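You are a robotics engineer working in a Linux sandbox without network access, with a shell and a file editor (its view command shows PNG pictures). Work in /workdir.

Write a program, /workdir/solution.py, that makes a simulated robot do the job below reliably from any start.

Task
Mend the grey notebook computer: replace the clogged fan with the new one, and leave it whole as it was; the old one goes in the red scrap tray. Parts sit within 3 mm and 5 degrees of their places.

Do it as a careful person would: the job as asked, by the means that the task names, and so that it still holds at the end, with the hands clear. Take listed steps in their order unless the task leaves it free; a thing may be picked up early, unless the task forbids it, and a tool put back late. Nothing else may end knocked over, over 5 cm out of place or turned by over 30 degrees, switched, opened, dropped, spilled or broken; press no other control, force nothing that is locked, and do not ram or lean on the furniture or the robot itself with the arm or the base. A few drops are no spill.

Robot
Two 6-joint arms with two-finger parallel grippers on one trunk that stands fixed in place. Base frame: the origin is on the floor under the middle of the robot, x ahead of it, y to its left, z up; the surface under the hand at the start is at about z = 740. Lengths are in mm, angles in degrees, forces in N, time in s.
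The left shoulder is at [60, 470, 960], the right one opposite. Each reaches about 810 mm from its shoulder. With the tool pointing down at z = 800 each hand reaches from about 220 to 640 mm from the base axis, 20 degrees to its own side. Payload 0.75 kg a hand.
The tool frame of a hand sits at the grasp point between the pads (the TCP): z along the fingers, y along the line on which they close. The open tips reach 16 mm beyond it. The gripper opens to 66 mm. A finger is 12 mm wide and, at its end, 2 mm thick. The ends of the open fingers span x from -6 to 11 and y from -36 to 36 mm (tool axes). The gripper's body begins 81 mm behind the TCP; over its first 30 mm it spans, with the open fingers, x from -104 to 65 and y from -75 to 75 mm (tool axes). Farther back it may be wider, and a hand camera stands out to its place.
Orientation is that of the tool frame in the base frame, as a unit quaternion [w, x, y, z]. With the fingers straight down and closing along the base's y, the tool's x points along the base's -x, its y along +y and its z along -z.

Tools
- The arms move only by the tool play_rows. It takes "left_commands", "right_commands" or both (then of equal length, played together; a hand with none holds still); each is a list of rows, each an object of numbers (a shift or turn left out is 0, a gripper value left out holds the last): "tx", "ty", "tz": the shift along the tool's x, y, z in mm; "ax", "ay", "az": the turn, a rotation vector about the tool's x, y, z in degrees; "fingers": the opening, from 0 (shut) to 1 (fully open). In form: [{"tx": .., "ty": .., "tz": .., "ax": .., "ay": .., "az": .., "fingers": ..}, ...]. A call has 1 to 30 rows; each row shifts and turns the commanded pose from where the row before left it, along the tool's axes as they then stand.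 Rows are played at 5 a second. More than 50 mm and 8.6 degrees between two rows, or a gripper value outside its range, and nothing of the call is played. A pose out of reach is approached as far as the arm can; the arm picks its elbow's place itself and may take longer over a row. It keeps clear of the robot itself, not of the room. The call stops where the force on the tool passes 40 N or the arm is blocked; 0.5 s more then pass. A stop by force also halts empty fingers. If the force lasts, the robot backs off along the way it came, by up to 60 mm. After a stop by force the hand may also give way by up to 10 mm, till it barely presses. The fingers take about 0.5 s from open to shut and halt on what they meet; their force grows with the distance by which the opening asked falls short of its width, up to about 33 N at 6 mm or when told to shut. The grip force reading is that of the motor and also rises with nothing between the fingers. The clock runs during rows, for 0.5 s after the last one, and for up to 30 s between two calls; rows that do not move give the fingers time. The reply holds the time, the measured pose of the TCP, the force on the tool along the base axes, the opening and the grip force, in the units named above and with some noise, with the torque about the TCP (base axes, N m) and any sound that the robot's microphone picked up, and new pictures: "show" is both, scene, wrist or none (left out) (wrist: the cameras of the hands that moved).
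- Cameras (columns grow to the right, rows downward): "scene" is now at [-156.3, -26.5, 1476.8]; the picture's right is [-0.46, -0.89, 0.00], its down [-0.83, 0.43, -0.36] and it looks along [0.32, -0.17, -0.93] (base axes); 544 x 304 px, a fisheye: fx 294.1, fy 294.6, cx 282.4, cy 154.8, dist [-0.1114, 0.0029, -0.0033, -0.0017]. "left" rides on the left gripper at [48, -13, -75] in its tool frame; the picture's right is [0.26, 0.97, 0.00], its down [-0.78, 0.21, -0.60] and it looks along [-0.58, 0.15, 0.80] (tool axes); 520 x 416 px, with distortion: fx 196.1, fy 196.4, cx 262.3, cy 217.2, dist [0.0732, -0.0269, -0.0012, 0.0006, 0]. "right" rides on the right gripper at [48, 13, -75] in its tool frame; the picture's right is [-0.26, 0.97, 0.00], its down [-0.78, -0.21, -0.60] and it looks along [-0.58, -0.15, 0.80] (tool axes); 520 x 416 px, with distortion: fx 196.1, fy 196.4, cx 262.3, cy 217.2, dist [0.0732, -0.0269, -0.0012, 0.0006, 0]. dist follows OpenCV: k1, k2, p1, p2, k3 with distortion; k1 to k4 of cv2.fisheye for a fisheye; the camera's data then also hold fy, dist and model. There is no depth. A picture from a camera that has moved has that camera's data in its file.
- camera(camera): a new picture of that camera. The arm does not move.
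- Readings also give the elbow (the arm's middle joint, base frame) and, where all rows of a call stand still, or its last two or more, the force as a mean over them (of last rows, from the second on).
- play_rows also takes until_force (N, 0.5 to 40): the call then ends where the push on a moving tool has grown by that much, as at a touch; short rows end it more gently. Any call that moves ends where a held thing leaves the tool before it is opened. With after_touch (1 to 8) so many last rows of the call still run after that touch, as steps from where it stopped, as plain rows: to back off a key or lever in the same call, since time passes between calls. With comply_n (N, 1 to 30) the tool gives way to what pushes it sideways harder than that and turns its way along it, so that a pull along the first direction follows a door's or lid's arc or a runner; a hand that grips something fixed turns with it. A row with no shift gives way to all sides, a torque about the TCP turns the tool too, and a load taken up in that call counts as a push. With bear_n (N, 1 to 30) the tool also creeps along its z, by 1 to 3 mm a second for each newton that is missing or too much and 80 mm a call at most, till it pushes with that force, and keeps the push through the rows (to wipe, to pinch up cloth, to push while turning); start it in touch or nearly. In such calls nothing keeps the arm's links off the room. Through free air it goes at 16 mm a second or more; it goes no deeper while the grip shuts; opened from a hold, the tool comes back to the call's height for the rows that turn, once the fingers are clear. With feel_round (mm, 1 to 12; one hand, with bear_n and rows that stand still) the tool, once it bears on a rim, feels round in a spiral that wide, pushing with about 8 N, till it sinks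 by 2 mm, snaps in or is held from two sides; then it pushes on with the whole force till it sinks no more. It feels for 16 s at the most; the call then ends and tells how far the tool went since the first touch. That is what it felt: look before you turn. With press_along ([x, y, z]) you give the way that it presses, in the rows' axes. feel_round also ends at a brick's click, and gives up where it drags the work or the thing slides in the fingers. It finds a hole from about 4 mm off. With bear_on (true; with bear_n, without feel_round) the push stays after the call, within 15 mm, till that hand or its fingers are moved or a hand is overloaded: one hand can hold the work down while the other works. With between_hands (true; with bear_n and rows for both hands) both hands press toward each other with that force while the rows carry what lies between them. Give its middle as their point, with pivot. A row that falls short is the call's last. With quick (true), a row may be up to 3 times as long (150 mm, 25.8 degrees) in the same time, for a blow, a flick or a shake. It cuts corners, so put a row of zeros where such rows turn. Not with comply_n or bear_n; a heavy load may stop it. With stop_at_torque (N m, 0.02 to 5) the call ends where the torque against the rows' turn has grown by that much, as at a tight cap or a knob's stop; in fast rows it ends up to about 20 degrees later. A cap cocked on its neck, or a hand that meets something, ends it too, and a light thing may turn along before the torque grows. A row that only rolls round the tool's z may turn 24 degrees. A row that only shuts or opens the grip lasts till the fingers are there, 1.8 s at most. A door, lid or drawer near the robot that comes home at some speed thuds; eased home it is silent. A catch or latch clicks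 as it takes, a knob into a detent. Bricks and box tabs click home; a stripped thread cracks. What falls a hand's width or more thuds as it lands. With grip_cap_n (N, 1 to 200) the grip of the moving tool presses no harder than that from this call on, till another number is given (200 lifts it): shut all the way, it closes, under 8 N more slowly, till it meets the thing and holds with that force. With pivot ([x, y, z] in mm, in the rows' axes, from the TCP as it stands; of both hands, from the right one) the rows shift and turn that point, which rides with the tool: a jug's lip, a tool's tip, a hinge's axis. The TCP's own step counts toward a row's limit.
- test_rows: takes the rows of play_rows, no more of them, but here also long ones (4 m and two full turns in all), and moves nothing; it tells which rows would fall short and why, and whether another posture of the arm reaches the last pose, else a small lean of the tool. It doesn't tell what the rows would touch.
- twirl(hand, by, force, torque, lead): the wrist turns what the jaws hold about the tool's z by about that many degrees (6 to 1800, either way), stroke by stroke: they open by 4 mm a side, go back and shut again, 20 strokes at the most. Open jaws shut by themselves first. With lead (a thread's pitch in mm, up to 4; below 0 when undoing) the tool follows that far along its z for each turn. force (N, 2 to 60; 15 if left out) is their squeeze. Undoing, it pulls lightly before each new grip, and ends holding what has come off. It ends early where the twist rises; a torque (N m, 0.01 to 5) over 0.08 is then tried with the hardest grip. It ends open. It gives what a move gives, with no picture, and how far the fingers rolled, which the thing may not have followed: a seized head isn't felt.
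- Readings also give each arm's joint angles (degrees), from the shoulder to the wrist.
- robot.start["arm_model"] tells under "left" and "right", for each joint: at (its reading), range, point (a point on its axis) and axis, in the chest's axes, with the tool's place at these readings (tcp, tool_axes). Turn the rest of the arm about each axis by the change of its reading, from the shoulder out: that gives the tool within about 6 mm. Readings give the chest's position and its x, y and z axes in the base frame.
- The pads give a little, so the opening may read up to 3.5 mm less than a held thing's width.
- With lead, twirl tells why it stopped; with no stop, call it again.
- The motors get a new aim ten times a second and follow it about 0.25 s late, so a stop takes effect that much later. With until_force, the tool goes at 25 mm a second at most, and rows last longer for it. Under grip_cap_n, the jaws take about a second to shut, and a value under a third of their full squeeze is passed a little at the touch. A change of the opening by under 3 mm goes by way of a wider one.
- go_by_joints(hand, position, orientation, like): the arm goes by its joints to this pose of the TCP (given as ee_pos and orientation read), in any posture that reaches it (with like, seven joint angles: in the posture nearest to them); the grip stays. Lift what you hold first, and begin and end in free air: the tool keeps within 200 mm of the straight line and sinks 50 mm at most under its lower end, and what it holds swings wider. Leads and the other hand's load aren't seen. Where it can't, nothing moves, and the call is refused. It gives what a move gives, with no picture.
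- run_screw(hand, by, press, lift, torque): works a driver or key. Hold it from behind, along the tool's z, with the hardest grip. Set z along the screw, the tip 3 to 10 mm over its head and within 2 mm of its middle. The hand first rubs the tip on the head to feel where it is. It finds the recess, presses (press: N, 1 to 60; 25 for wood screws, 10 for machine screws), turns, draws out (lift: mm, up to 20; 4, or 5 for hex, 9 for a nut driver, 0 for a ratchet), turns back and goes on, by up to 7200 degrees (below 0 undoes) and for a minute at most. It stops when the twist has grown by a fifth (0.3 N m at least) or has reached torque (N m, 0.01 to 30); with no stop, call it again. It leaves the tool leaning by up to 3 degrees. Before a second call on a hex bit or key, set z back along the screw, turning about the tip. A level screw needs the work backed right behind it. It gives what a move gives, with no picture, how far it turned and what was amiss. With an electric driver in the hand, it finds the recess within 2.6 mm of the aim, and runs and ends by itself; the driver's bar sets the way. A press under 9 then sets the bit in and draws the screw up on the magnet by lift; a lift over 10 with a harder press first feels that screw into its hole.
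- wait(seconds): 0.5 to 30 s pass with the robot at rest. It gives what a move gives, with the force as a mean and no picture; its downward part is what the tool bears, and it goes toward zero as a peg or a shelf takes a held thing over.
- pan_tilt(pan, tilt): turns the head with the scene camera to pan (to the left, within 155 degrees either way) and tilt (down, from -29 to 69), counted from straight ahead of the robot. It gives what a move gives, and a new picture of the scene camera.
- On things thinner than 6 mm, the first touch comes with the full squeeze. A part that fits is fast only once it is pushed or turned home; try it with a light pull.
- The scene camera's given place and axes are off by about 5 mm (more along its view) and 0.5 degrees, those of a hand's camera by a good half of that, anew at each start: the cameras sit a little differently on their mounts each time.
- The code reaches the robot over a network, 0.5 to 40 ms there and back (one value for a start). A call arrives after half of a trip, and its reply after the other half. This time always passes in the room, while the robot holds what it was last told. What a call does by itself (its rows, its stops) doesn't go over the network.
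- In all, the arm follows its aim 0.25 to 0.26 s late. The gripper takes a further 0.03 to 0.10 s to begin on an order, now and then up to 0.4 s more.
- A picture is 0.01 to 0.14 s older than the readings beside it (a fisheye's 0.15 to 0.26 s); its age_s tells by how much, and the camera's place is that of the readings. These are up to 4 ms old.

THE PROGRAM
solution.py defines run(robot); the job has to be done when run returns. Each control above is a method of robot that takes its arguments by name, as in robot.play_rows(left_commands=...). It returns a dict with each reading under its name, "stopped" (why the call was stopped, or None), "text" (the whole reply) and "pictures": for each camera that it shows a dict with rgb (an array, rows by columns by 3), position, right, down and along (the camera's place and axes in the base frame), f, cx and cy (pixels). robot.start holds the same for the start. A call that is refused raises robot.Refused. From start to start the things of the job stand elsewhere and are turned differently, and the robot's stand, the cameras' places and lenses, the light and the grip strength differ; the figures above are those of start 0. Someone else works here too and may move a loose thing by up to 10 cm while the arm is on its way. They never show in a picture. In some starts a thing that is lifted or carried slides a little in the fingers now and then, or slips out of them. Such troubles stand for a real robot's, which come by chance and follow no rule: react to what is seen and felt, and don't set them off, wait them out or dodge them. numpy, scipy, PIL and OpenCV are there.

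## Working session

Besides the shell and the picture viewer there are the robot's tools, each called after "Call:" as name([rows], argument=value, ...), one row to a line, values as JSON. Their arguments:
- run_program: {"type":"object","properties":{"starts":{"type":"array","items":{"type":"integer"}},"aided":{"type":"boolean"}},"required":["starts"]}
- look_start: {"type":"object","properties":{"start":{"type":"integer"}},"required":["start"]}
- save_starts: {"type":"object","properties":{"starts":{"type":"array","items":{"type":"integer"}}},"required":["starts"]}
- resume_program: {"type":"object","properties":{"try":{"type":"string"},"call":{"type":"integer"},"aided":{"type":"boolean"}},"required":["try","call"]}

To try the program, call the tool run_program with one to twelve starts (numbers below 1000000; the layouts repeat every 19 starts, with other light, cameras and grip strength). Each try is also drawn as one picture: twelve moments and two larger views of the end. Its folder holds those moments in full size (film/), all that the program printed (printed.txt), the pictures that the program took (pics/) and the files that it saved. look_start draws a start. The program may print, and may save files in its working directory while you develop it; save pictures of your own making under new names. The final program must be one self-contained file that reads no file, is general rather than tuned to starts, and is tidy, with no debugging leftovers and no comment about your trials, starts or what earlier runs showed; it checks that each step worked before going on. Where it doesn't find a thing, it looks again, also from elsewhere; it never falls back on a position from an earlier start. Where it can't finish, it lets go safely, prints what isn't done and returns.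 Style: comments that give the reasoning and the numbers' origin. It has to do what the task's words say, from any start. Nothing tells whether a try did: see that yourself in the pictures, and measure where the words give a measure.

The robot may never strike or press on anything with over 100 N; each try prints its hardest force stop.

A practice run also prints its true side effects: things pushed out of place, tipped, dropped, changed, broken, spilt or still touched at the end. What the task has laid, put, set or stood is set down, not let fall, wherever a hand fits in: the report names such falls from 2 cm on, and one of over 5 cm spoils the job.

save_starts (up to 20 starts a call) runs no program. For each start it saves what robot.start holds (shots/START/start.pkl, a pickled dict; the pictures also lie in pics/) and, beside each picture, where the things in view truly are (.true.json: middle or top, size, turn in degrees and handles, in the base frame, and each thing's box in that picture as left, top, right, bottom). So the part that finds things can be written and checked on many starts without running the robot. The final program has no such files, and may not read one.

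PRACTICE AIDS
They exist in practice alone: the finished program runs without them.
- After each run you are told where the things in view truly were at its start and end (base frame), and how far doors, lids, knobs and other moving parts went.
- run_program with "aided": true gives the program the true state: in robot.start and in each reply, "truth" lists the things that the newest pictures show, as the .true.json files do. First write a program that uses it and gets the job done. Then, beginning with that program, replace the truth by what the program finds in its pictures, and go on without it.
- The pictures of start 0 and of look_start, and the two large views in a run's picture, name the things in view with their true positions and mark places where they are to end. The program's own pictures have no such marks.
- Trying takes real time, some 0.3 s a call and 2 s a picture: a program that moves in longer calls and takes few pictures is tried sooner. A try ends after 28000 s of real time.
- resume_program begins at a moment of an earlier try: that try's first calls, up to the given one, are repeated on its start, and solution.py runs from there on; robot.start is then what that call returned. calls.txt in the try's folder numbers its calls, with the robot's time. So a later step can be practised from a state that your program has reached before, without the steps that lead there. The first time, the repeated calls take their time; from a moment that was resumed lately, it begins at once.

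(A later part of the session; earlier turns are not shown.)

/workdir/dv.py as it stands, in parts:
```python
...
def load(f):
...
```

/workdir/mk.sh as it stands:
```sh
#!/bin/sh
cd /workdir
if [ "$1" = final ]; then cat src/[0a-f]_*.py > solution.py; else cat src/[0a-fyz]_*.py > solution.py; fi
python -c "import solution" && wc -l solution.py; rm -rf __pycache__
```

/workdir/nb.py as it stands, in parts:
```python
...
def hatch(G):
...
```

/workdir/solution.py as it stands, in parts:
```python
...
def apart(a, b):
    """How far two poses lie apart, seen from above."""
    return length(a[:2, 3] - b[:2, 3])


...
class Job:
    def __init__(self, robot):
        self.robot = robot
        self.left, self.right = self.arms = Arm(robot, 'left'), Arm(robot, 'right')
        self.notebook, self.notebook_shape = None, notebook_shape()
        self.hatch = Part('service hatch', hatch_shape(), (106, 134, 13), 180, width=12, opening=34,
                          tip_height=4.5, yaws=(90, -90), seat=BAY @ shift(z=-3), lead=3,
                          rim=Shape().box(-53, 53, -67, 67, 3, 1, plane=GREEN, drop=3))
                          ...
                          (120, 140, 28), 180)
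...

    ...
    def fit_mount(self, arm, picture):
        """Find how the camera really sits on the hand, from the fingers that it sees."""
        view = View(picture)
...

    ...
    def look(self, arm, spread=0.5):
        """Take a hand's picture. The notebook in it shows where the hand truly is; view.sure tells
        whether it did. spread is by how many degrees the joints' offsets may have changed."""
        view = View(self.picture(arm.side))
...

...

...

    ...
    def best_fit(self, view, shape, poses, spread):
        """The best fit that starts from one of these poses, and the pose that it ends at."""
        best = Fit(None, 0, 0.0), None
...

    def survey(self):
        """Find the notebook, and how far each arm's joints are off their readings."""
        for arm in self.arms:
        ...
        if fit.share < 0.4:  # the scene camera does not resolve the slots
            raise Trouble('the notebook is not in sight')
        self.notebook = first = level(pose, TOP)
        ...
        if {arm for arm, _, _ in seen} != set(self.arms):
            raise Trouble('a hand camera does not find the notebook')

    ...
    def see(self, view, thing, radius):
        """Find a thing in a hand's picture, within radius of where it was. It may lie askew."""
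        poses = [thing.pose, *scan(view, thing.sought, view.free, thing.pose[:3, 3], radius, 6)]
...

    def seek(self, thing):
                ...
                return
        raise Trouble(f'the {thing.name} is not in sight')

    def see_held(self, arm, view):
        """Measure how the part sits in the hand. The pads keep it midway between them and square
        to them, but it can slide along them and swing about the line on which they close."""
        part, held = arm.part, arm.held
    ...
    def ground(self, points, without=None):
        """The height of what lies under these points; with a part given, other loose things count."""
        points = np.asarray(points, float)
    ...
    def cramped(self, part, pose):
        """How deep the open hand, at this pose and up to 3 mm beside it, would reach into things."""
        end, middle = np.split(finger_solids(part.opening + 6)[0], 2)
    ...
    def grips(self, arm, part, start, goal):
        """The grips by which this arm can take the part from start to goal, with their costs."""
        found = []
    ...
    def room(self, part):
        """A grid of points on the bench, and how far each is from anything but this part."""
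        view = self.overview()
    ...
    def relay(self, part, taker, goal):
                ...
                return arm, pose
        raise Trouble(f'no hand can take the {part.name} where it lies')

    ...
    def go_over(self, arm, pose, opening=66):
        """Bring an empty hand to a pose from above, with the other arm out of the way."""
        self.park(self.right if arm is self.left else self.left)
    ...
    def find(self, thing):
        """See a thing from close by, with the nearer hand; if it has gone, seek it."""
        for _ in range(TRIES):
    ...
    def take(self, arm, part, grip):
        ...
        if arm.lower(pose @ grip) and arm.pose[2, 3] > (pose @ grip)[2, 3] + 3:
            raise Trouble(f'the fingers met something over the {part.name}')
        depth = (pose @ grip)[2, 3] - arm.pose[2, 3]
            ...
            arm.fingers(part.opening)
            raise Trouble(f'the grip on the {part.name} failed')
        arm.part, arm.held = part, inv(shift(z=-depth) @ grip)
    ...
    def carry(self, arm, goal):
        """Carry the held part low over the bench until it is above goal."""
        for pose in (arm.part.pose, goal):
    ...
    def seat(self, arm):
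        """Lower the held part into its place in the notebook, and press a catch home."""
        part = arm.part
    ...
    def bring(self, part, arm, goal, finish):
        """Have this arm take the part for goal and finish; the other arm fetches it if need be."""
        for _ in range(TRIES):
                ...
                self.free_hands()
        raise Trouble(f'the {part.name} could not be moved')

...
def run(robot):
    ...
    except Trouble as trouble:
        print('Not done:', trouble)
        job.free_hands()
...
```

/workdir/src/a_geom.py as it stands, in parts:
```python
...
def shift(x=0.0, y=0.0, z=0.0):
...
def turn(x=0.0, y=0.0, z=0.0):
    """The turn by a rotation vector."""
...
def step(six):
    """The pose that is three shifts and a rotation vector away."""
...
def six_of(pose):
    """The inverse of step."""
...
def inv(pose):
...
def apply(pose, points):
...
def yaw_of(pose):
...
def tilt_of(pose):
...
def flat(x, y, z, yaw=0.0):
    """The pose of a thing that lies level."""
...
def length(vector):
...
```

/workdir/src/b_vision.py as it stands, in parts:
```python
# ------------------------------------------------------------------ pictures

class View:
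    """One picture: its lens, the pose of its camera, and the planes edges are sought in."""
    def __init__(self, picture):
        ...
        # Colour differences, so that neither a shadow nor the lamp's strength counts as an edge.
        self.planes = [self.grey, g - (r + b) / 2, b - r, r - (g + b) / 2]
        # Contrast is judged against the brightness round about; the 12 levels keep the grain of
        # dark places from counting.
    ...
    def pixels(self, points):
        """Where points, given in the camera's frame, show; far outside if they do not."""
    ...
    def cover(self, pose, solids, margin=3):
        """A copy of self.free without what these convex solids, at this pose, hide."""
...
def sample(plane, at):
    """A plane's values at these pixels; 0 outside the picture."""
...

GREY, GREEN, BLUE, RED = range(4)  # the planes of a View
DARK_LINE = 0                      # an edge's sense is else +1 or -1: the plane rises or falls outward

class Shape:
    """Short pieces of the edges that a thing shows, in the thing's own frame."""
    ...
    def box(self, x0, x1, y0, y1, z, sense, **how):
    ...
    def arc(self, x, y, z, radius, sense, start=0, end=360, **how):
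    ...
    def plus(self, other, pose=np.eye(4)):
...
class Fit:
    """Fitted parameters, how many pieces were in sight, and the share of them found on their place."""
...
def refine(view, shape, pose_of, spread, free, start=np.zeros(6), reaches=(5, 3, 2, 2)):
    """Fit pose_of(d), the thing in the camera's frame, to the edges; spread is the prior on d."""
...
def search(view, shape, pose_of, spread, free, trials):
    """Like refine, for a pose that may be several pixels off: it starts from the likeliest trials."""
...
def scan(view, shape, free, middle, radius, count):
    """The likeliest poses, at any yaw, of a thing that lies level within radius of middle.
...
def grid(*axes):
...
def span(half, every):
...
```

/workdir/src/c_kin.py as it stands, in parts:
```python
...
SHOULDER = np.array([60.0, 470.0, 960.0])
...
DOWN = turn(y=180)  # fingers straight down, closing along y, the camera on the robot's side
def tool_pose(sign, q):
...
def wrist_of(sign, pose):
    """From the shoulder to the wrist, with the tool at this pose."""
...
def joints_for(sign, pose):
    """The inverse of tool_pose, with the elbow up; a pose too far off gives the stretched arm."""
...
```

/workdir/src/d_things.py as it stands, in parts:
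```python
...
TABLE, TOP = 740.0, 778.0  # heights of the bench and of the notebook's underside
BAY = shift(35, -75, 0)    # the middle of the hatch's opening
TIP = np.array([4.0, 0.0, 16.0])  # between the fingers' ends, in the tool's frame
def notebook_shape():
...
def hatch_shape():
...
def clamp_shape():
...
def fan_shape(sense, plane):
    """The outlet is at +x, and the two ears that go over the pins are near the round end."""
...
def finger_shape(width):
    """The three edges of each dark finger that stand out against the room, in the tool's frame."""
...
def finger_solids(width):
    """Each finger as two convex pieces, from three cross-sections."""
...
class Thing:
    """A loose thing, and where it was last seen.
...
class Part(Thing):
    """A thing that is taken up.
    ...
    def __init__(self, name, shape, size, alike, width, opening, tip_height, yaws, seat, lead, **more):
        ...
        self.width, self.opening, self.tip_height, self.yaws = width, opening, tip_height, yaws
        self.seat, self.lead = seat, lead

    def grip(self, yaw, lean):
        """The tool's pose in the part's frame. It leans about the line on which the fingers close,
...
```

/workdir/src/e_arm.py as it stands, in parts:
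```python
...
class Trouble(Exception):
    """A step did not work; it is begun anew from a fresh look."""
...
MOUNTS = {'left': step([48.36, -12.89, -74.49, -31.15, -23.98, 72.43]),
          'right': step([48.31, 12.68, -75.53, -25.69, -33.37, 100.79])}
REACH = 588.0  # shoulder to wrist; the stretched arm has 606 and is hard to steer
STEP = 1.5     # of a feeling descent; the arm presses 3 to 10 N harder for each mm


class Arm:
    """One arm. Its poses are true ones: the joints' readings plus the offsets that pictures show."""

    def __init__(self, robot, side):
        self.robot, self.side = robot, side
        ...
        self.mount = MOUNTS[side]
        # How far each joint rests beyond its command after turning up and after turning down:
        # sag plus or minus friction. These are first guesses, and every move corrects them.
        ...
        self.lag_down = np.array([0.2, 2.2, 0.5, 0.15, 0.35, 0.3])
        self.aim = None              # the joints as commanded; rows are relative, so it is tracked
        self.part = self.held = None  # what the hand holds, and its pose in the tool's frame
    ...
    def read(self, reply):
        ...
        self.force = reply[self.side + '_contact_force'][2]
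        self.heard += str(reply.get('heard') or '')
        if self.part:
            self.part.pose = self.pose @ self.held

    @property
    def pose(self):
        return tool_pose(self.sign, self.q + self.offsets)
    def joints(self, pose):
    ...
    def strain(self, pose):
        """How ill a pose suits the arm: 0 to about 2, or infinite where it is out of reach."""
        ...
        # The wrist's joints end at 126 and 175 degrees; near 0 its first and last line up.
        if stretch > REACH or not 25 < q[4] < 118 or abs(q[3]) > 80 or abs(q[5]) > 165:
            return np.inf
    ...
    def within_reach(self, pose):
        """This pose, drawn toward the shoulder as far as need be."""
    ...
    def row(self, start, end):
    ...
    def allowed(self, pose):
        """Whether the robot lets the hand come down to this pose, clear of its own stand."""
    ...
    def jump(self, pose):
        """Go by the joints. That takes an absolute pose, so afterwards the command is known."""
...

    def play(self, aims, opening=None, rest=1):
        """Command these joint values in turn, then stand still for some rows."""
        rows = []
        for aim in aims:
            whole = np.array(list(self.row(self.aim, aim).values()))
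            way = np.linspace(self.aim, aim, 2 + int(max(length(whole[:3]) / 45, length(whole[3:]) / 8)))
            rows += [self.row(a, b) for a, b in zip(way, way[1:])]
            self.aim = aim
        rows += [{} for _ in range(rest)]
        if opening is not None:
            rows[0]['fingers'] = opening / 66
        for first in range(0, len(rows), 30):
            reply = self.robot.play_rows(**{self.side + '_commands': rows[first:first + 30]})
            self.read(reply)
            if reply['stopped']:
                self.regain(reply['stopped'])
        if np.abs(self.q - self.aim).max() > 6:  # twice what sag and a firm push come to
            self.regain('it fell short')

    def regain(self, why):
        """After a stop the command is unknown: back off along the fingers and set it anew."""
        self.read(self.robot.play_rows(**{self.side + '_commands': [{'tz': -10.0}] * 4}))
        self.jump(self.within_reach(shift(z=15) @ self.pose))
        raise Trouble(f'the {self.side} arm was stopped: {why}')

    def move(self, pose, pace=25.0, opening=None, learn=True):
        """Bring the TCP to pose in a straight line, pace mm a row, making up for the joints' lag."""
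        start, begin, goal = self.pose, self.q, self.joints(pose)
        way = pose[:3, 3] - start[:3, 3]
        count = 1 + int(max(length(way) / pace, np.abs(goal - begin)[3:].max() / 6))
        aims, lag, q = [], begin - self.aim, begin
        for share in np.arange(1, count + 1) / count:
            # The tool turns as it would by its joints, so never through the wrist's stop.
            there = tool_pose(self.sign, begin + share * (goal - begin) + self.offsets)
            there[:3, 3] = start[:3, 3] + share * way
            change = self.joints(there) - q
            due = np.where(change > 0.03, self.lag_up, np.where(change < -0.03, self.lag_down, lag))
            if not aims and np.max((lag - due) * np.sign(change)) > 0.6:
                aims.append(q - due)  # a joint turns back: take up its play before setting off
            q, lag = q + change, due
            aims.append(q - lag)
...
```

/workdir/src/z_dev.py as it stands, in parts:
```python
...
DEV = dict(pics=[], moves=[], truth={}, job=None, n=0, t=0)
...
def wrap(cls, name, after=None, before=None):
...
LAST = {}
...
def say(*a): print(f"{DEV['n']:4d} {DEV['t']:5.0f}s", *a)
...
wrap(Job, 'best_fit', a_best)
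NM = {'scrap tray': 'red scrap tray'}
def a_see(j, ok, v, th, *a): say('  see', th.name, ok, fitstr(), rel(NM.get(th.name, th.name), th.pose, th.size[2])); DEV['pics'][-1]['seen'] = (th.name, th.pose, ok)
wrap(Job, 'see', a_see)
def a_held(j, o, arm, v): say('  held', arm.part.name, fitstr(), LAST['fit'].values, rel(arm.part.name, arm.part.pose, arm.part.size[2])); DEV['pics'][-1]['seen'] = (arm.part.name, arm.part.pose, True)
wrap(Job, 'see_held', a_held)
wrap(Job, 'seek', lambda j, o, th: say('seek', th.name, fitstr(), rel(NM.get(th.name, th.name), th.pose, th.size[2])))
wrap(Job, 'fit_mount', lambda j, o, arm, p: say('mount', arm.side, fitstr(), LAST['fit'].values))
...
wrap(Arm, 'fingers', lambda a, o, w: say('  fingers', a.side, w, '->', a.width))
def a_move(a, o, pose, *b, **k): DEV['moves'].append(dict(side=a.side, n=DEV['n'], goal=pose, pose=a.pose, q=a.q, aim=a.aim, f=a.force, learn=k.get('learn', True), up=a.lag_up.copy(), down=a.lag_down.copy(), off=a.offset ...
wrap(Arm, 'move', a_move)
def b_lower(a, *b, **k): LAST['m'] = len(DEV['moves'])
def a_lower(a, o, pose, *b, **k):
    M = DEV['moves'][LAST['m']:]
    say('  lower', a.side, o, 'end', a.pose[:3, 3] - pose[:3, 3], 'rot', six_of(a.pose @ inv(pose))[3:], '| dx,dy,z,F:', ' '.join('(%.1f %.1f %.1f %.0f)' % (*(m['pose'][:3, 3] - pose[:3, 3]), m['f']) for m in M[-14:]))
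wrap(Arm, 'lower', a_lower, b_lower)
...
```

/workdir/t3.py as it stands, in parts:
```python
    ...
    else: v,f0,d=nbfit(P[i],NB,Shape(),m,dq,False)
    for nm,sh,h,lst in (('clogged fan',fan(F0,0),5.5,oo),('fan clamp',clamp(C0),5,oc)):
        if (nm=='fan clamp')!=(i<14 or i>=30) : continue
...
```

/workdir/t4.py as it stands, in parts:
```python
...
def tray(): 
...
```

```bash
cd /workdir; cp -r src old/src_v1; python - <<'E'
import re
p='src/e_arm.py'; s=open(p).read()
a=s.index("REACH = 588.0"); b=s.index("class Arm:")
s=s[:a]+'''REACH = 588.0  # shoulder to wrist; the stretched arm has 606 and is hard to steer
# Friction lets each joint rest this far to either side of where its load alone would put it.
# These are a little under what the readings show, so that making up for them never overshoots.
PLAY = np.array([0.13, 1.0, 0.28, 0.08, 0.2, 0.1])
DRAG = 2.5  # what friction alone reads as, in newtons, while the hand goes down


'''+s[b:]
a=s.index("        # How far each joint rests"); b=s.index("        self.aim = None")
s=s[:a]+'''        self.sag = np.array([0, 1.1, 0.4, 0, -0.1, 0])  # the middle of each joint's play; moves correct it
'''+s[b:]
s=s.replace("not 25 < q[4] < 118","not 18 < q[4] < 118")
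s=s.replace('''        self.heard += str(reply.get('heard') or '')
        if self.part:
            self.part.pose = self.pose @ self.held
''','''        self.heard += str(reply.get('heard') or '')
        if self.part:
            self.part.pose = self.pose @ self.held
            if self.width < self.part.width - 5:  # the pads give by 3.5 mm at the most
                self.part.slipped, self.part = True, None
''')
a=s.index("    def play(self"); 
s=s[:a]+'''    def play(self, aims, opening=None, rest=1):
        """Command these joint values in turn, then stand still for some rows."""
        rows, part = [], self.part
        for aim in aims:
            whole = np.array(list(self.row(self.aim, aim).values()))
            way = np.linspace(self.aim, aim, 2 + int(max(length(whole[:3]) / 45, length(whole[3:]) / 8)))
            rows += [self.row(a, b) for a, b in zip(way, way[1:])]
            self.aim = aim
        rows += [{} for _ in range(rest)]
        if opening is not None:
            rows[0]['fingers'] = opening / 66
        for first in range(0, len(rows), 30):
            reply = self.robot.play_rows(**{self.side + '_commands': rows[first:first + 30]})
            self.read(reply)
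            if part is not self.part:
                self.regain(f'the {part.name} slipped from the fingers')
            if reply['stopped']:
                self.regain(f"the {self.side} arm was stopped: {reply['stopped']}")
        if np.abs(self.q - self.aim).max() > 6:  # twice what sag and a firm push come to
            self.regain(f'the {self.side} arm fell short')

    def regain(self, why):
        """After a stop the command is unknown: back off along the fingers and set it anew."""
        self.read(self.robot.play_rows(**{self.side + '_commands': [{'tz': -10.0}] * 4}))
        self.jump(self.within_reach(shift(z=15) @ self.pose))
        raise Trouble(why)

    def steer(self, pose, pace=30.0, opening=None):
        """Command a straight line to pose, about pace mm a row, making up for the joints' play."""
        start, begin, goal = self.pose, self.q, self.joints(pose)
        way = pose[:3, 3] - start[:3, 3]
        count = 1 + int(1.3 * max(length(way) / pace, np.abs(goal - begin)[3:].max() / 6))
        aims, lag, mark, sense = [], begin - self.aim, begin, np.zeros(6)
        for share in (1 - np.cos(np.pi * np.arange(1, count + 1) / count)) / 2:  # eased: no overshoot
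            # The tool turns as it would by its joints, so never through the wrist's stop.
            there = tool_pose(self.sign, begin + share * (goal - begin) + self.offsets)
            there[:3, 3] = start[:3, 3] + share * way
            q = self.joints(there)
            turning = np.abs(q - mark) > 0.07  # less is the readings' noise
            sense = np.where(turning, np.sign(q - mark), sense)
            mark = np.where(turning, q, mark)
            play = PLAY * [1, length(wrist_of(self.sign, there)[:2]) / 450, 1, 1, 1, 1]  # grows with load
            due = np.where(sense != 0, self.sag - sense * play, lag)
            if not aims and np.abs(due - lag).max() > 0.8:
                aims.append(begin - due)  # the shoulder turns back: take up its play before setting off
            aims.append(q - due)
        self.play(aims, opening)
        if abs(self.force) < 7:  # a load would pass for sag
            lag = self.q - self.aim
            at_edge = (self.q - begin) * sense > 0.15
            self.sag = np.where(at_edge, lag + sense * play, np.clip(self.sag, lag - play, lag + play))

    def move(self, pose, pace=30.0, opening=None, within=7.0):
        """Steer to pose until the TCP is within so many mm of it, seen from above."""
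        for _ in range(5):
            self.steer(pose, pace, opening)
            high = self.pose[2, 3] - pose[2, 3]
            if abs(high) < 4:
                if length(self.pose[:2, 3] - pose[:2, 3]) < within:
                    return
                pose = shift(z=min(high, 0)) @ pose  # rising by a little would stir up all the play

    def rise(self, height, pace=30.0):
        """Go straight up until the fingers' ends are at this height."""
        up = height - apply(self.pose, TIP)[2]
        if up > 4:
            self.move(self.within_reach(shift(z=up) @ self.pose), pace)

    def lower(self, pose, depth=0.0, push=6.0, stride=2.0, guided=-np.inf):
        """Feel down to pose and up to depth beyond it; True where the hand comes to bear push
        newtons, which grow by 3 to 10 for each mm commanded. Below the height guided, and in
        touch, pins or a rim lead the hand, and steering against them would only wind it up."""
        for _ in range(60):
            height = self.pose[2, 3] - pose[2, 3]
            if self.force - DRAG > push or height + depth < 0.7:
                break
            down = min(stride, height + depth)
            if self.force - DRAG > 3.5 or height < guided:
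                self.play([self.aim + self.joints(shift(z=-down) @ self.pose) - self.q])
            else:
                self.steer(shift(z=height - down) @ pose)
        return self.force - DRAG > push

    def fingers(self, opening):
        self.play([], opening, rest=4)
'''
open(p,'w').write(s)

p='src/b_vision.py'; s=open(p).read()
s=s.replace('''        self.planes = [self.grey, g - (r + b) / 2, b - r, r - (g + b) / 2]
''','''        # Tan is the colour of dust: redder than mat and notebook, but far less so than the tray.
        red = r - (g + b) / 2
        self.planes = [self.grey, g - (r + b) / 2, b - r, red, np.minimum(red, 0.6 * self.grey - red)]
''').replace("GREY, GREEN, BLUE, RED = range(4)  # the planes of a View\nDARK_LINE = 0                      #","GREY, GREEN, BLUE, RED, TAN = range(5)  # the planes of a View\nDARK_LINE = 0  #")
open(p,'w').write(s)
p='src/d_things.py'; s=open(p).read()
s=s.replace('''        self.seat, self.lead = seat, lead
''','''        self.seat, self.lead = seat, lead
        self.slipped = False
''')
open(p,'w').write(s)
E
cat > src/f_job.py <<'E'


# ------------------------------------------------------------------ the job

TRAVEL = 835.0  # for empty fingers: 45 mm over the highest thing on the bench
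CARRY = 798.0   # for a carried part's base: 11 mm over the notebook's tall foot
TRIES = 8


def apart(a, b):
    """How far two poses lie apart, seen from above."""
    return length(a[:2, 3] - b[:2, 3])


def level(pose, height):
    return flat(pose[0, 3], pose[1, 3], height, yaw_of(pose))


class Job:
    def __init__(self, robot):
        self.robot = robot
        self.left, self.right = self.arms = Arm(robot, 'left'), Arm(robot, 'right')
        self.notebook, self.notebook_shape = None, notebook_shape()
        self.scene = None  # the newest overview
        self.hatch = Part('service hatch', hatch_shape(), (106, 134, 13), 180, width=12, opening=34,
                          tip_height=4.5, yaws=(90, -90), seat=BAY @ shift(z=-3), lead=3,
                          rim=Shape().box(-53, 53, -67, 67, 3, 1, plane=GREEN, drop=3))
        self.clamp = Part('fan clamp', clamp_shape(), (12, 78, 10), 180, width=10, opening=32,
                          tip_height=2.5, yaws=(90, -90), seat=shift(27, -75, -14), lead=6)
        fan = dict(size=(54, 78, 11), alike=360, width=54, opening=66, tip_height=2.5,
                   yaws=(0, 180, 90, -90), seat=shift(43, -75, -25), lead=17)
        # The clogged fan is covered with dust. The new one is darker than all it lies on, with a white hub.
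        self.old_fan = Part('clogged fan', fan_shape(-1, TAN), **fan)
        self.new_fan = Part('new fan', fan_shape(1, GREY).arc(0, 0, 10.5, 7.2, -1, every=2), **fan)
        self.tray = Thing('scrap tray', Shape().box(-60, 60, -70, 70, 28, -1, plane=RED, every=8, drop=28),
                          (120, 140, 28), 180)
        self.things = self.hatch, self.clamp, self.old_fan, self.new_fan, self.tray

    # -------------------------------------------------------------- seeing

    def fit_mount(self, arm, picture):
        """Find how the camera really sits on the hand, from the fingers that it sees."""
        view = View(picture)
        fit = search(view, finger_shape(arm.width), lambda d: inv(step(d) @ MOUNTS[arm.side]),
                     (3, 3, 4, 0.3, 0.3, 0.3), view.free, grid(span(9, 3), span(6, 2), span(9, 3), *[[0]] * 3))
        arm.mount = step(fit.values) @ MOUNTS[arm.side]
        return fit.share > 0.85

    def picture(self, camera):
        return self.robot.camera(camera=camera)['pictures'][camera]

    def look(self, arm, spread=0.5):
        """Take a hand's picture. The notebook in it shows where the hand truly is; view.sure tells
        whether it did. spread is by how many degrees the joints' offsets may have changed."""
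        view = View(self.picture(arm.side))
        view.free = view.cover(inv(arm.mount), finger_solids(arm.width), 2)
        free = view.cover(inv(arm.pose @ arm.mount), [apply(thing.pose, thing.corners)
                                                      for thing in self.things if thing.pose is not None])

        def pose_of(d):
            return inv(tool_pose(arm.sign, arm.q + arm.offsets + d) @ arm.mount) @ self.notebook

        fit = refine(view, self.notebook_shape, pose_of, [spread] * 6, free)
        if fit.count >= 40 and (fit.share < 0.8 or spread > 1):
            trials = np.random.default_rng(0).normal(size=(3000, 6)) * [0.6, 0.3, 0.3, 1, 0.8, 1] * spread
            fit = search(view, self.notebook_shape, pose_of, [spread] * 6, free, trials)
        view.sure = fit.count >= 40 and fit.share > 0.65
        if view.sure:
            arm.offsets = arm.offsets + fit.values
        view.pose = arm.pose @ arm.mount
        return view

    def overview(self):
        """Take the scene camera's picture, with both arms out of its way."""
        for arm in self.arms:
            self.park(arm)
        self.scene = View(self.picture('scene'))
        if self.notebook is not None:
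            self.align_scene()

    def align_scene(self):
        """Correct the scene camera's pose by the notebook."""
        view = self.scene
        fit = search(view, self.notebook_shape, lambda d: inv(view.pose @ step(d)) @ self.notebook,
                     (6, 6, 9, 0.6, 0.6, 0.6), view.free, grid(span(16, 4), span(16, 4), *[[0]] * 4))
        view.pose = view.pose @ step(fit.values)

    def best_fit(self, view, shape, poses, spread):
        """The best fit that starts from one of these poses, and the pose that it ends at."""
        best = Fit(None, 0, 0.0), None
        for pose in poses:
            fit = refine(view, shape, lambda d: inv(view.pose) @ pose @ step(d), spread, view.free,
                         reaches=(6, 4, 3, 2, 2))
            if fit.merit > best[0].merit:
                best = fit, pose @ step(fit.values)
        return best

    def survey(self):
        """Find the notebook, and how far each arm's joints are off their readings."""
        self.robot.pan_tilt(pan=0, tilt=52)  # the head comes to rest while the arms move aside
        for arm in self.arms:
            known = self.fit_mount(arm, self.robot.start['pictures'][arm.side])
            arm.jump(self.rest(arm))
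            for yaw in (0, 40, -40):
                if not known:
                    arm.move(self.rest(arm) @ turn(z=yaw))
                    known = self.fit_mount(arm, self.picture(arm.side))
        self.overview()
        shape = self.notebook_shape.plus(self.hatch.shape, self.hatch.seat)
        poses = scan(self.scene, shape, self.scene.free, (400, 50, TOP), 300, 3)
        fit, pose = self.best_fit(self.scene, shape, poses, (5, 5, 0.01, 0.01, 0.01, 5))
        if fit.share < 0.4:  # the scene camera does not resolve the slots
            raise Trouble('the notebook is not in sight')
        self.notebook = first = level(pose, TOP)
        self.hatch.pose = first @ self.hatch.seat
        seen = []
        for arm, x, y, yaw in ((self.right, -50, -190, 90), (self.right, -40, -130, 20),
                               (self.left, -40, 100, 0), (self.left, -20, -60, 70)):
            self.go_over(arm, arm.within_reach(first @ flat(x, y, 110, yaw) @ DOWN))
            if self.look(arm, spread=2).sure:
                seen.append((arm, arm.q, inv(arm.pose) @ first))
        if {arm for arm, _, _ in seen} != set(self.arms):
            raise Trouble('a hand camera does not find the notebook')

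        # The scene camera's error has gone into the offsets, where it would mislead the arms far
        # from the notebook. So share it out: the shoulders and elbows read truer than the wrists.
        def misses(x):
            offsets = dict(zip(self.arms, (x[:6], x[6:12])))
            notebook = first @ flat(x[12], x[13], 0, x[14])
            return np.r_[x / ([1, 0.4, 0.5, 2, 1.5, 2.5] * 2 + [8, 8, 0.7]), np.ravel([
                six_of(inv(notebook) @ tool_pose(arm.sign, q + offsets[arm]) @ pose) / [2, 2, 2, 0.4, 0.4, 0.4]
                for arm, q, pose in seen])]

        x = least_squares(misses, np.zeros(15)).x
        self.left.offsets, self.right.offsets = x[:6], x[6:12]
        self.notebook = first @ flat(x[12], x[13], 0, x[14])
        for part in (self.hatch, self.clamp, self.old_fan):
            part.pose = self.notebook @ part.seat
        self.align_scene()

    def see(self, view, thing, radius):
        """Find a thing in a hand's picture, within radius of where it was. It may lie askew."""
        poses = [thing.pose, *scan(view, thing.sought, view.free, thing.pose[:3, 3], radius, 6)]
        fit, pose = self.best_fit(view, thing.shape, poses, (5, 5, 5, 3, 3, 10))
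        if fit.share < 0.65 or fit.count < 0.4 * len(thing.shape.table):
            return False
        # Hatch and clamp look the same either way round, but are to go back as they were.
        thing.pose = pose @ turn(z=thing.alike * round(yaw_of(inv(pose) @ thing.pose) / thing.alike))
        thing.not_at = []
        return True

    def sight(self, view, thing, middle, radius, share):
        """Pick a thing out from afar, on the bench or on or in the notebook."""
        poses = [pose for height in (TABLE, TOP - 25, TOP)
                 for pose in scan(view, thing.sought, view.free, (*middle, height), radius, 8)
                 if all(apart(pose, other) > 30 for other in thing.not_at)
                 and abs(self.ground(pose[:3, 3]) - height) < 7]
        fit, pose = self.best_fit(view, thing.sought, poses, (5, 5, 2, 2, 2, 10))
        if fit.share < share or fit.count < 0.6 * len(thing.sought.table):
            return False
        thing.pose = pose
        return True

    def seek(self, thing):
        """Look for a thing all over the bench: in the newest overview, then with the hands' cameras."""
        if self.sight(self.scene, thing, (400, 50), 480, 0.55 + 0.1 * len(thing.not_at)):
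            return
        for x, y in ((300, -130), (300, 130), (300, -330), (300, 330), (430, -130), (430, 130), (300, 530)):
            arm = self.left if y > 0 else self.right
            self.go_over(arm, arm.within_reach(shift(x, y, 930) @ DOWN))
            if self.sight(self.look(arm), thing, (x - 20, y), 180, 0.7):
                return
        raise Trouble(f'the {thing.name} is not in sight')

    def find(self, thing):
        """See a thing from close by, with the nearer hand; if it has gone, seek it."""
        for _ in range(4):
            x, y, _ = thing.pose[:3, 3]
            z = self.ground([x, y, 0])
            thing.pose = level(thing.pose, min(z + 11, thing.pose[2, 3]))
            arm = self.left if y > (-40 if z > TABLE else 30) else self.right
            for height, radius in ((90, 60), (170, 130)):
                self.go_over(arm, arm.within_reach(shift(max(x, 265), y, z + height) @ DOWN))
                if self.see(self.look(arm), thing, radius):
                    return
            thing.not_at.append(thing.pose)
            self.overview()
            self.seek(thing)
        raise Trouble(f'the {thing.name} is not in sight')

    def see_held(self, arm, view):
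        """Measure how the part sits in the hand. The pads keep it midway between them and square
        to them, but it can slide along them and swing about the line on which they close."""
        part, held = arm.part, arm.held

        def held_at(d):
            return shift(*TIP) @ step(d) @ shift(*-TIP) @ held

        fit = search(view, part.shape, lambda d: inv(arm.mount) @ held_at(d), (5, 1, 4, 1, 5, 1.5), view.free,
                     grid(span(12, 2), [0], span(6, 2), [0], span(20, 4), [0]))
        if fit.share < 0.55:
            return False
        arm.held = held_at(fit.values)
        part.pose = arm.pose @ arm.held
        return True

    # -------------------------------------------------------------- choosing places and grips

    def ground(self, points, without=None):
        """The height of what lies under these points; with a part given, other loose things count."""
        points = np.asarray(points, float)

        def inside(pose, x, y):
            return (np.abs(apply(inv(pose), points)[..., :2]) < (x, y)).all(-1)

        height = np.where(inside(self.notebook, 122, 175), TOP, TABLE)
        height = np.where(inside(self.notebook @ BAY, 48, 62), TOP - 25, height)
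        if without:
            wall = inside(self.tray.pose, 62, 72) & ~inside(self.tray.pose, 54, 64)
            height = np.where(wall, TABLE + 28, height)
            for part in self.things[:4]:
                if part is not without and part.pose[2, 3] < without.pose[2, 3] + 5:
                    top = part.pose[2, 3] + part.size[2]
                    height = np.maximum(height, inside(part.pose, *part.size[:2] / 2) * top)
        return height

    def cramped(self, part, pose):
        """How deep the open hand, at this pose and up to 3 mm beside it, would reach into things."""
        end, middle = np.split(finger_solids(part.opening + 6)[0], 2)
        finger = np.vstack(np.linspace(end, middle, 12))
        body = grid((-104, 65), (-75, 0, 75), [-70])  # with the camera, 11 mm proud of it
        points = apply(pose, np.vstack([finger, finger * [1, -1, 1], body]))
        return max(0.0, np.max(self.ground(points, part) - points[:, 2]))

    def grips(self, arm, part, start, goal):
        """The grips by which this arm can take the part from start to goal, with their costs."""
        yaws, leans = part.yaws, (0, 10, -10, 20, -20, 30, -30)
        if part.alike == 360 and any(apart(pose, self.notebook @ part.seat) < 8 and pose[2, 3] < TOP - 15
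                                     for pose in (start, goal)):
            # In its seat a fan has the heat sink at its outlet and the pins close beside the
            # fingers, and the camera must see its ears.
            yaws, leans = yaws[:1], leans[:3]
        found = []
        for yaw in yaws:
            for lean in leans:
                grip = part.grip(yaw, lean)
                cost = sum(arm.strain(pose @ grip) for pose in (start, goal))
                if cost < np.inf:
                    cost += 3 * sum(self.cramped(part, pose @ grip) for pose in (start, goal))
                    found.append((cost + abs(lean) / 10 + 0.5 * (yaw != yaws[0]), grip))
        return sorted(found, key=lambda option: option[0])

    def choose_grip(self, arm, part, goal, most=7.0):
        for cost, grip in self.grips(arm, part, part.pose, goal)[:10]:
            if cost < most:
                self.park(self.other(arm))
                if arm.allowed(part.pose @ grip) and arm.allowed(goal @ grip):
                    return grip
        return None

    def room(self, part):
        """A grid of points on the bench, and how far each is from anything but this part."""
        view = self.scene
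        points = grid(np.arange(150, 650, 5), np.arange(-450, 750, 5), [TABLE])
        at = view.pixels(apply(inv(view.pose), points))
        green = sample(view.planes[GREEN], at) / (sample(view.level, at) + 1)
        # The mat is most of the bench. The robot's stand hides it up to about x = 250.
        free = (green > np.percentile(green, 75) / 2) | (points[:, 0] < 255)
        free |= np.linalg.norm(points - part.pose[:3, 3], axis=1) < length(part.size) / 2 + 10
        free &= self.ground(points, part) == TABLE
        return points, 5 * distance_transform_edt(free.reshape(100, -1)).ravel()

    def parking(self, part):
        """Where to lay a part that goes back later: on the bench, near the notebook's left end,
        and far enough from the shoulder for the hand to stand upright."""
        points, room = self.room(part)
        wish = apply(self.notebook, [0, 250, 0])
        cost = np.linalg.norm(points - wish, axis=1) + 10 * np.maximum(0, length(part.size) / 2 + 25 - room)
        x, y, _ = points[np.argmin(cost + 1e4 * (points[:, 0] < 350))]
        return flat(x, y, TABLE, yaw_of(self.notebook))

    def relay(self, part, taker, goal):
        """An arm, its grip and a place at which it can lay the part down for taker to bring to goal.

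        Both arms reach only a narrow strip along y = 0, which the notebook may cover; then the
        place is on the notebook's battery, beside the bay."""
        self.overview()
        points, room = self.room(part)
        # The open fingers reach 51 mm from the middle at the height of the notebook's edge.
        places = [p for p in points[(room > max(58, length(part.size) / 2)) & (points[:, 0] >= 265)]]
        places += [apply(self.notebook, [-60, y, 0]) for y in range(-125, 0, 5)]
        shoulders = SHOULDER[:2] * [[1, 1], [1, -1]]
        places.sort(key=lambda p: max(545, np.linalg.norm(p[:2] - shoulders, axis=1).max())
                    + abs(p[0] - 290) / 10 + abs(p[1]) / 20 + (p[2] - TABLE) / 4)
        spaced = []
        for place in places:
            if len(spaced) < 4 and all(length(place - other) > 20 for other in spaced):
                spaced.append(place)
        options = []
        for rank, place in enumerate(spaced):
            for yaw in (0, 30, -30, 60, -60, 90, -90):
                pose = flat(*place, yaw_of(self.notebook) + yaw)
                onward = self.grips(taker, part, pose, goal)
                for arm in self.arms:
                    there = self.grips(arm, part, part.pose, pose) if onward else []
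                    if there:
                        cost = there[0][0] + onward[0][0] + rank / 4 + abs(yaw) / 90
                        options.append((cost, arm, pose, onward[0][1]))
        for _, arm, pose, onward in sorted(options, key=lambda option: option[0])[:16]:
            grip = self.choose_grip(arm, part, pose, most=30) if taker.allowed(pose @ onward) else None
            if grip is not None:
                return arm, grip, pose
        raise Trouble(f'no hand can take the {part.name} where it lies')

    # -------------------------------------------------------------- handling

    def other(self, arm):
        return self.right if arm is self.left else self.left

    def rest(self, arm):
        return shift(360, 470 * arm.sign, 960) @ DOWN

    def park(self, arm):
        if apart(arm.pose, self.rest(arm)) > 30:
            arm.rise(TRAVEL)
            arm.steer(self.rest(arm), pace=40)

    def go_over(self, arm, pose, opening=66):
        """Bring an empty hand to a pose from above, with the other arm out of the way."""
        self.park(self.other(arm))
        if apart(arm.pose, pose) > 25 or abs(yaw_of(inv(arm.pose) @ pose)) > 15:
            arm.rise(TRAVEL)
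            up = max(0, TRAVEL - apply(pose, TIP)[2])
            arm.steer(arm.within_reach(shift(z=up) @ pose), pace=40, opening=opening)
        if length(arm.pose[:3, 3] - pose[:3, 3]) > 10 or abs(arm.width - opening) > 3:
            arm.steer(pose, opening=opening)

    def take(self, arm, part, grip):
        """Grip the part and lift it off its pins or out of its catches."""
        for height, radius in ((60, 40), (20, 12)):
            before = part.pose
            self.go_over(arm, shift(z=height) @ before @ grip, part.opening)
            if not self.see(self.look(arm), part, radius):
                raise Trouble(f'the {part.name} is not where it was')
            if apart(before, part.pose) > radius or abs(yaw_of(inv(before) @ part.pose)) > 15:
                raise Trouble(f'the {part.name} has moved')
        # A tilt of a few degrees is the fit's own error.
        pose = part.pose if tilt_of(part.pose) > 6 else level(part.pose, part.pose[2, 3])
        arm.move(shift(z=12) @ pose @ grip, within=1.5)
        if arm.lower(pose @ grip, stride=3.5) and arm.pose[2, 3] > (pose @ grip)[2, 3] + 3:
            raise Trouble(f'the fingers met something over the {part.name}')
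        high = arm.pose[2, 3] - (pose @ grip)[2, 3]
        arm.fingers(0)
        if abs(arm.width + 1 - part.width) > 3:  # the pads give by about 1 mm
            arm.fingers(part.opening)
            raise Trouble(f'the grip on the {part.name} failed')
        arm.part, arm.held, part.slipped = part, inv(shift(z=high) @ grip), False
        arm.rise(apply(arm.pose, TIP)[2] + part.lead + 6, pace=5)

    def carry(self, arm, goal, height=CARRY):
        """Carry the held part low over the bench until it is above goal."""
        if arm.part.pose[2, 3] < CARRY - 4:
            arm.move(level(arm.part.pose, CARRY) @ inv(arm.held))
        arm.steer(level(goal, height) @ inv(arm.held))

    def let_go(self, arm):
        part, arm.part = arm.part, None
        arm.fingers(part.opening)
        arm.rise(apply(arm.pose, TIP)[2] + part.size[2] + 12, pace=8)

    def set_down(self, arm, goal):
        """Feel the held part down onto a level place, let go, and see that it lies there."""
        part = arm.part
        arm.move(shift(z=12) @ goal @ inv(arm.held))
        arm.lower(goal @ inv(arm.held), depth=15)
        self.let_go(arm)
        if not self.see(self.look(arm), part, 20) or apart(part.pose, goal) > 20 or tilt_of(part.pose) > 8:
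            raise Trouble(f'the {part.name} does not lie where it was put')

    def lay(self, arm, goal):
        self.carry(arm, goal)
        self.see_held(arm, self.look(arm))
        self.set_down(arm, goal)

    def lay_in_tray(self, arm):
        yaw = yaw_of(self.notebook)
        self.carry(arm, self.in_tray(yaw), TABLE + 46)  # 18 mm over its rim
        view = self.look(arm)
        self.see_held(arm, view)
        view.free = view.cover(inv(arm.mount) @ arm.held, [arm.part.corners])
        if not self.see(view, self.tray, 130):
            raise Trouble('the tray is not where it was')
        self.carry(arm, self.in_tray(yaw), TABLE + 46)
        self.set_down(arm, self.in_tray(yaw))

    def in_tray(self, yaw):
        return flat(*self.tray.pose[:2, 3], TABLE + 4, yaw)

    def seat(self, arm):
        """Lower the held part into its place in the notebook, and press a catch home."""
        part = arm.part
        goal = self.notebook @ part.seat
        self.carry(arm, goal)
        self.see_held(arm, self.look(arm))
        arm.heard = ''
        for _ in range(TRIES):
            arm.move(shift(z=part.lead + 9) @ goal @ inv(arm.held))
            self.see_held(arm, self.look(arm))
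            arm.move(shift(z=part.lead + 5) @ goal @ inv(arm.held), within=0.7)
            arm.lower(goal @ inv(arm.held), depth=6, push=9, stride=1.5, guided=part.lead - 1)
            if part.pose[2, 3] - goal[2, 3] < 2:
                break
        if part is not self.new_fan and 'click' not in arm.heard:
            arm.lower(goal @ inv(arm.held), depth=12, push=22, stride=1.0, guided=part.lead)
        self.let_go(arm)
        self.see(self.look(arm), part, 12)

    # -------------------------------------------------------------- the steps

    def bring(self, part, arm, goal, finish):
        """Have this arm take the part for goal and finish; the other arm fetches it if need be."""
        lost = False
        for _ in range(TRIES):
            try:
                if lost:
                    self.find(part)
                lost = False
                grip = self.choose_grip(arm, part, goal)
                if grip is None:
                    fetcher, grip, place = self.relay(part, arm, goal)
                    self.take(fetcher, part, grip)
                    self.lay(fetcher, place)
                    continue
                self.take(arm, part, grip)
                return finish(arm)
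            except Trouble as trouble:
                print('Again:', trouble)
                self.free_hands()
                lost = True
        raise Trouble(f'the {part.name} could not be moved')

    def free_hands(self):
        for arm in self.arms:
            if arm.part:
                arm.lower(arm.pose, depth=90)
                self.let_go(arm)

    def mend(self):
        self.survey()
        self.seek(self.new_fan)
        self.seek(self.tray)
        for part in (self.hatch, self.clamp):
            place = self.parking(part)
            self.bring(part, self.left, place, lambda arm: self.lay(arm, place))
        self.bring(self.old_fan, self.right, self.in_tray(0), self.lay_in_tray)
        for part in (self.new_fan, self.clamp, self.hatch):
            self.bring(part, self.left, self.notebook @ part.seat, self.seat)
        for arm in self.arms:
            self.park(arm)


def run(robot):
    job = Job(robot)
    try:
        job.mend()
    except Trouble as trouble:
        print('Not done:', trouble)
        job.free_hands()
E
python - <<'E'
p='/workdir/src/z_dev.py'; s=open(p).read()
a=s.index("def a_move("); b=s.index("def b_lower")
s=s[:a]+'''def a_play(a, o, aims, *b, **k): DEV['moves'].append(dict(side=a.side, n=DEV['n'], goal=LAST.pop('goal', None), pose=a.pose, q=a.q, aim=a.aim, f=a.force, sag=a.sag.copy(), off=a.offsets))
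wrap(Arm, 'play', a_play)
wrap(Arm, 'steer', before=lambda a, pose, *b, **k: LAST.update(goal=pose))
'''+s[b:]
s=s.replace("LAST['m'] = len(DEV['moves'])","LAST['m'] = len(DEV['moves']) - 1").replace("M[-14:]","M[-22:]")
s=s.replace("'| dx,dy,z,F:'","'|'")
s=s.replace("def a_held(j, o, arm, v): say('  held', arm.part.name,","def a_held(j, o, arm, v): say('  held', o, arm.part.name,")
s=s.replace("wrap(Job, 'seek', lambda j, o, th: say('seek', th.name,","wrap(Job, 'sight', lambda j, o, v, th, *a: say('sight', o, th.name,")
open(p,'w').write(s)
E
cat > t7.py <<'E'
from dv2 import *
import sys
D=pickle.load(open(f'runs/{sys.argv[1]}/data.pkl','rb')); a,b=map(int,sys.argv[2:4])
np.set_printoptions(precision=2,suppress=True,linewidth=250,formatter={'float':lambda x:'%5.2f'%x})
prev={}
for m in D['moves']:
    p=prev.get(m['side']); prev[m['side']]=m
    if a<=m['n']<=b and p:
        sg=1 if m['side']=='left' else -1; k=[0,1,2,4]
        print(m['n'],'dcmd',(m['aim']-p['aim'])[k],'dq',(m['q']-p['q'])[k],'lag',(m['q']-m['aim'])[k],'F %.0f'%m['f'],*(('err',(m['q']-joints_for(sg,m['goal'])+m['off'])[k],(m['pose']-m['goal'])[:3,3].round(1).tolist()) if m['goal'] is not None else ()))
E
./mk.sh
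```

```text
1203 solution.py
```

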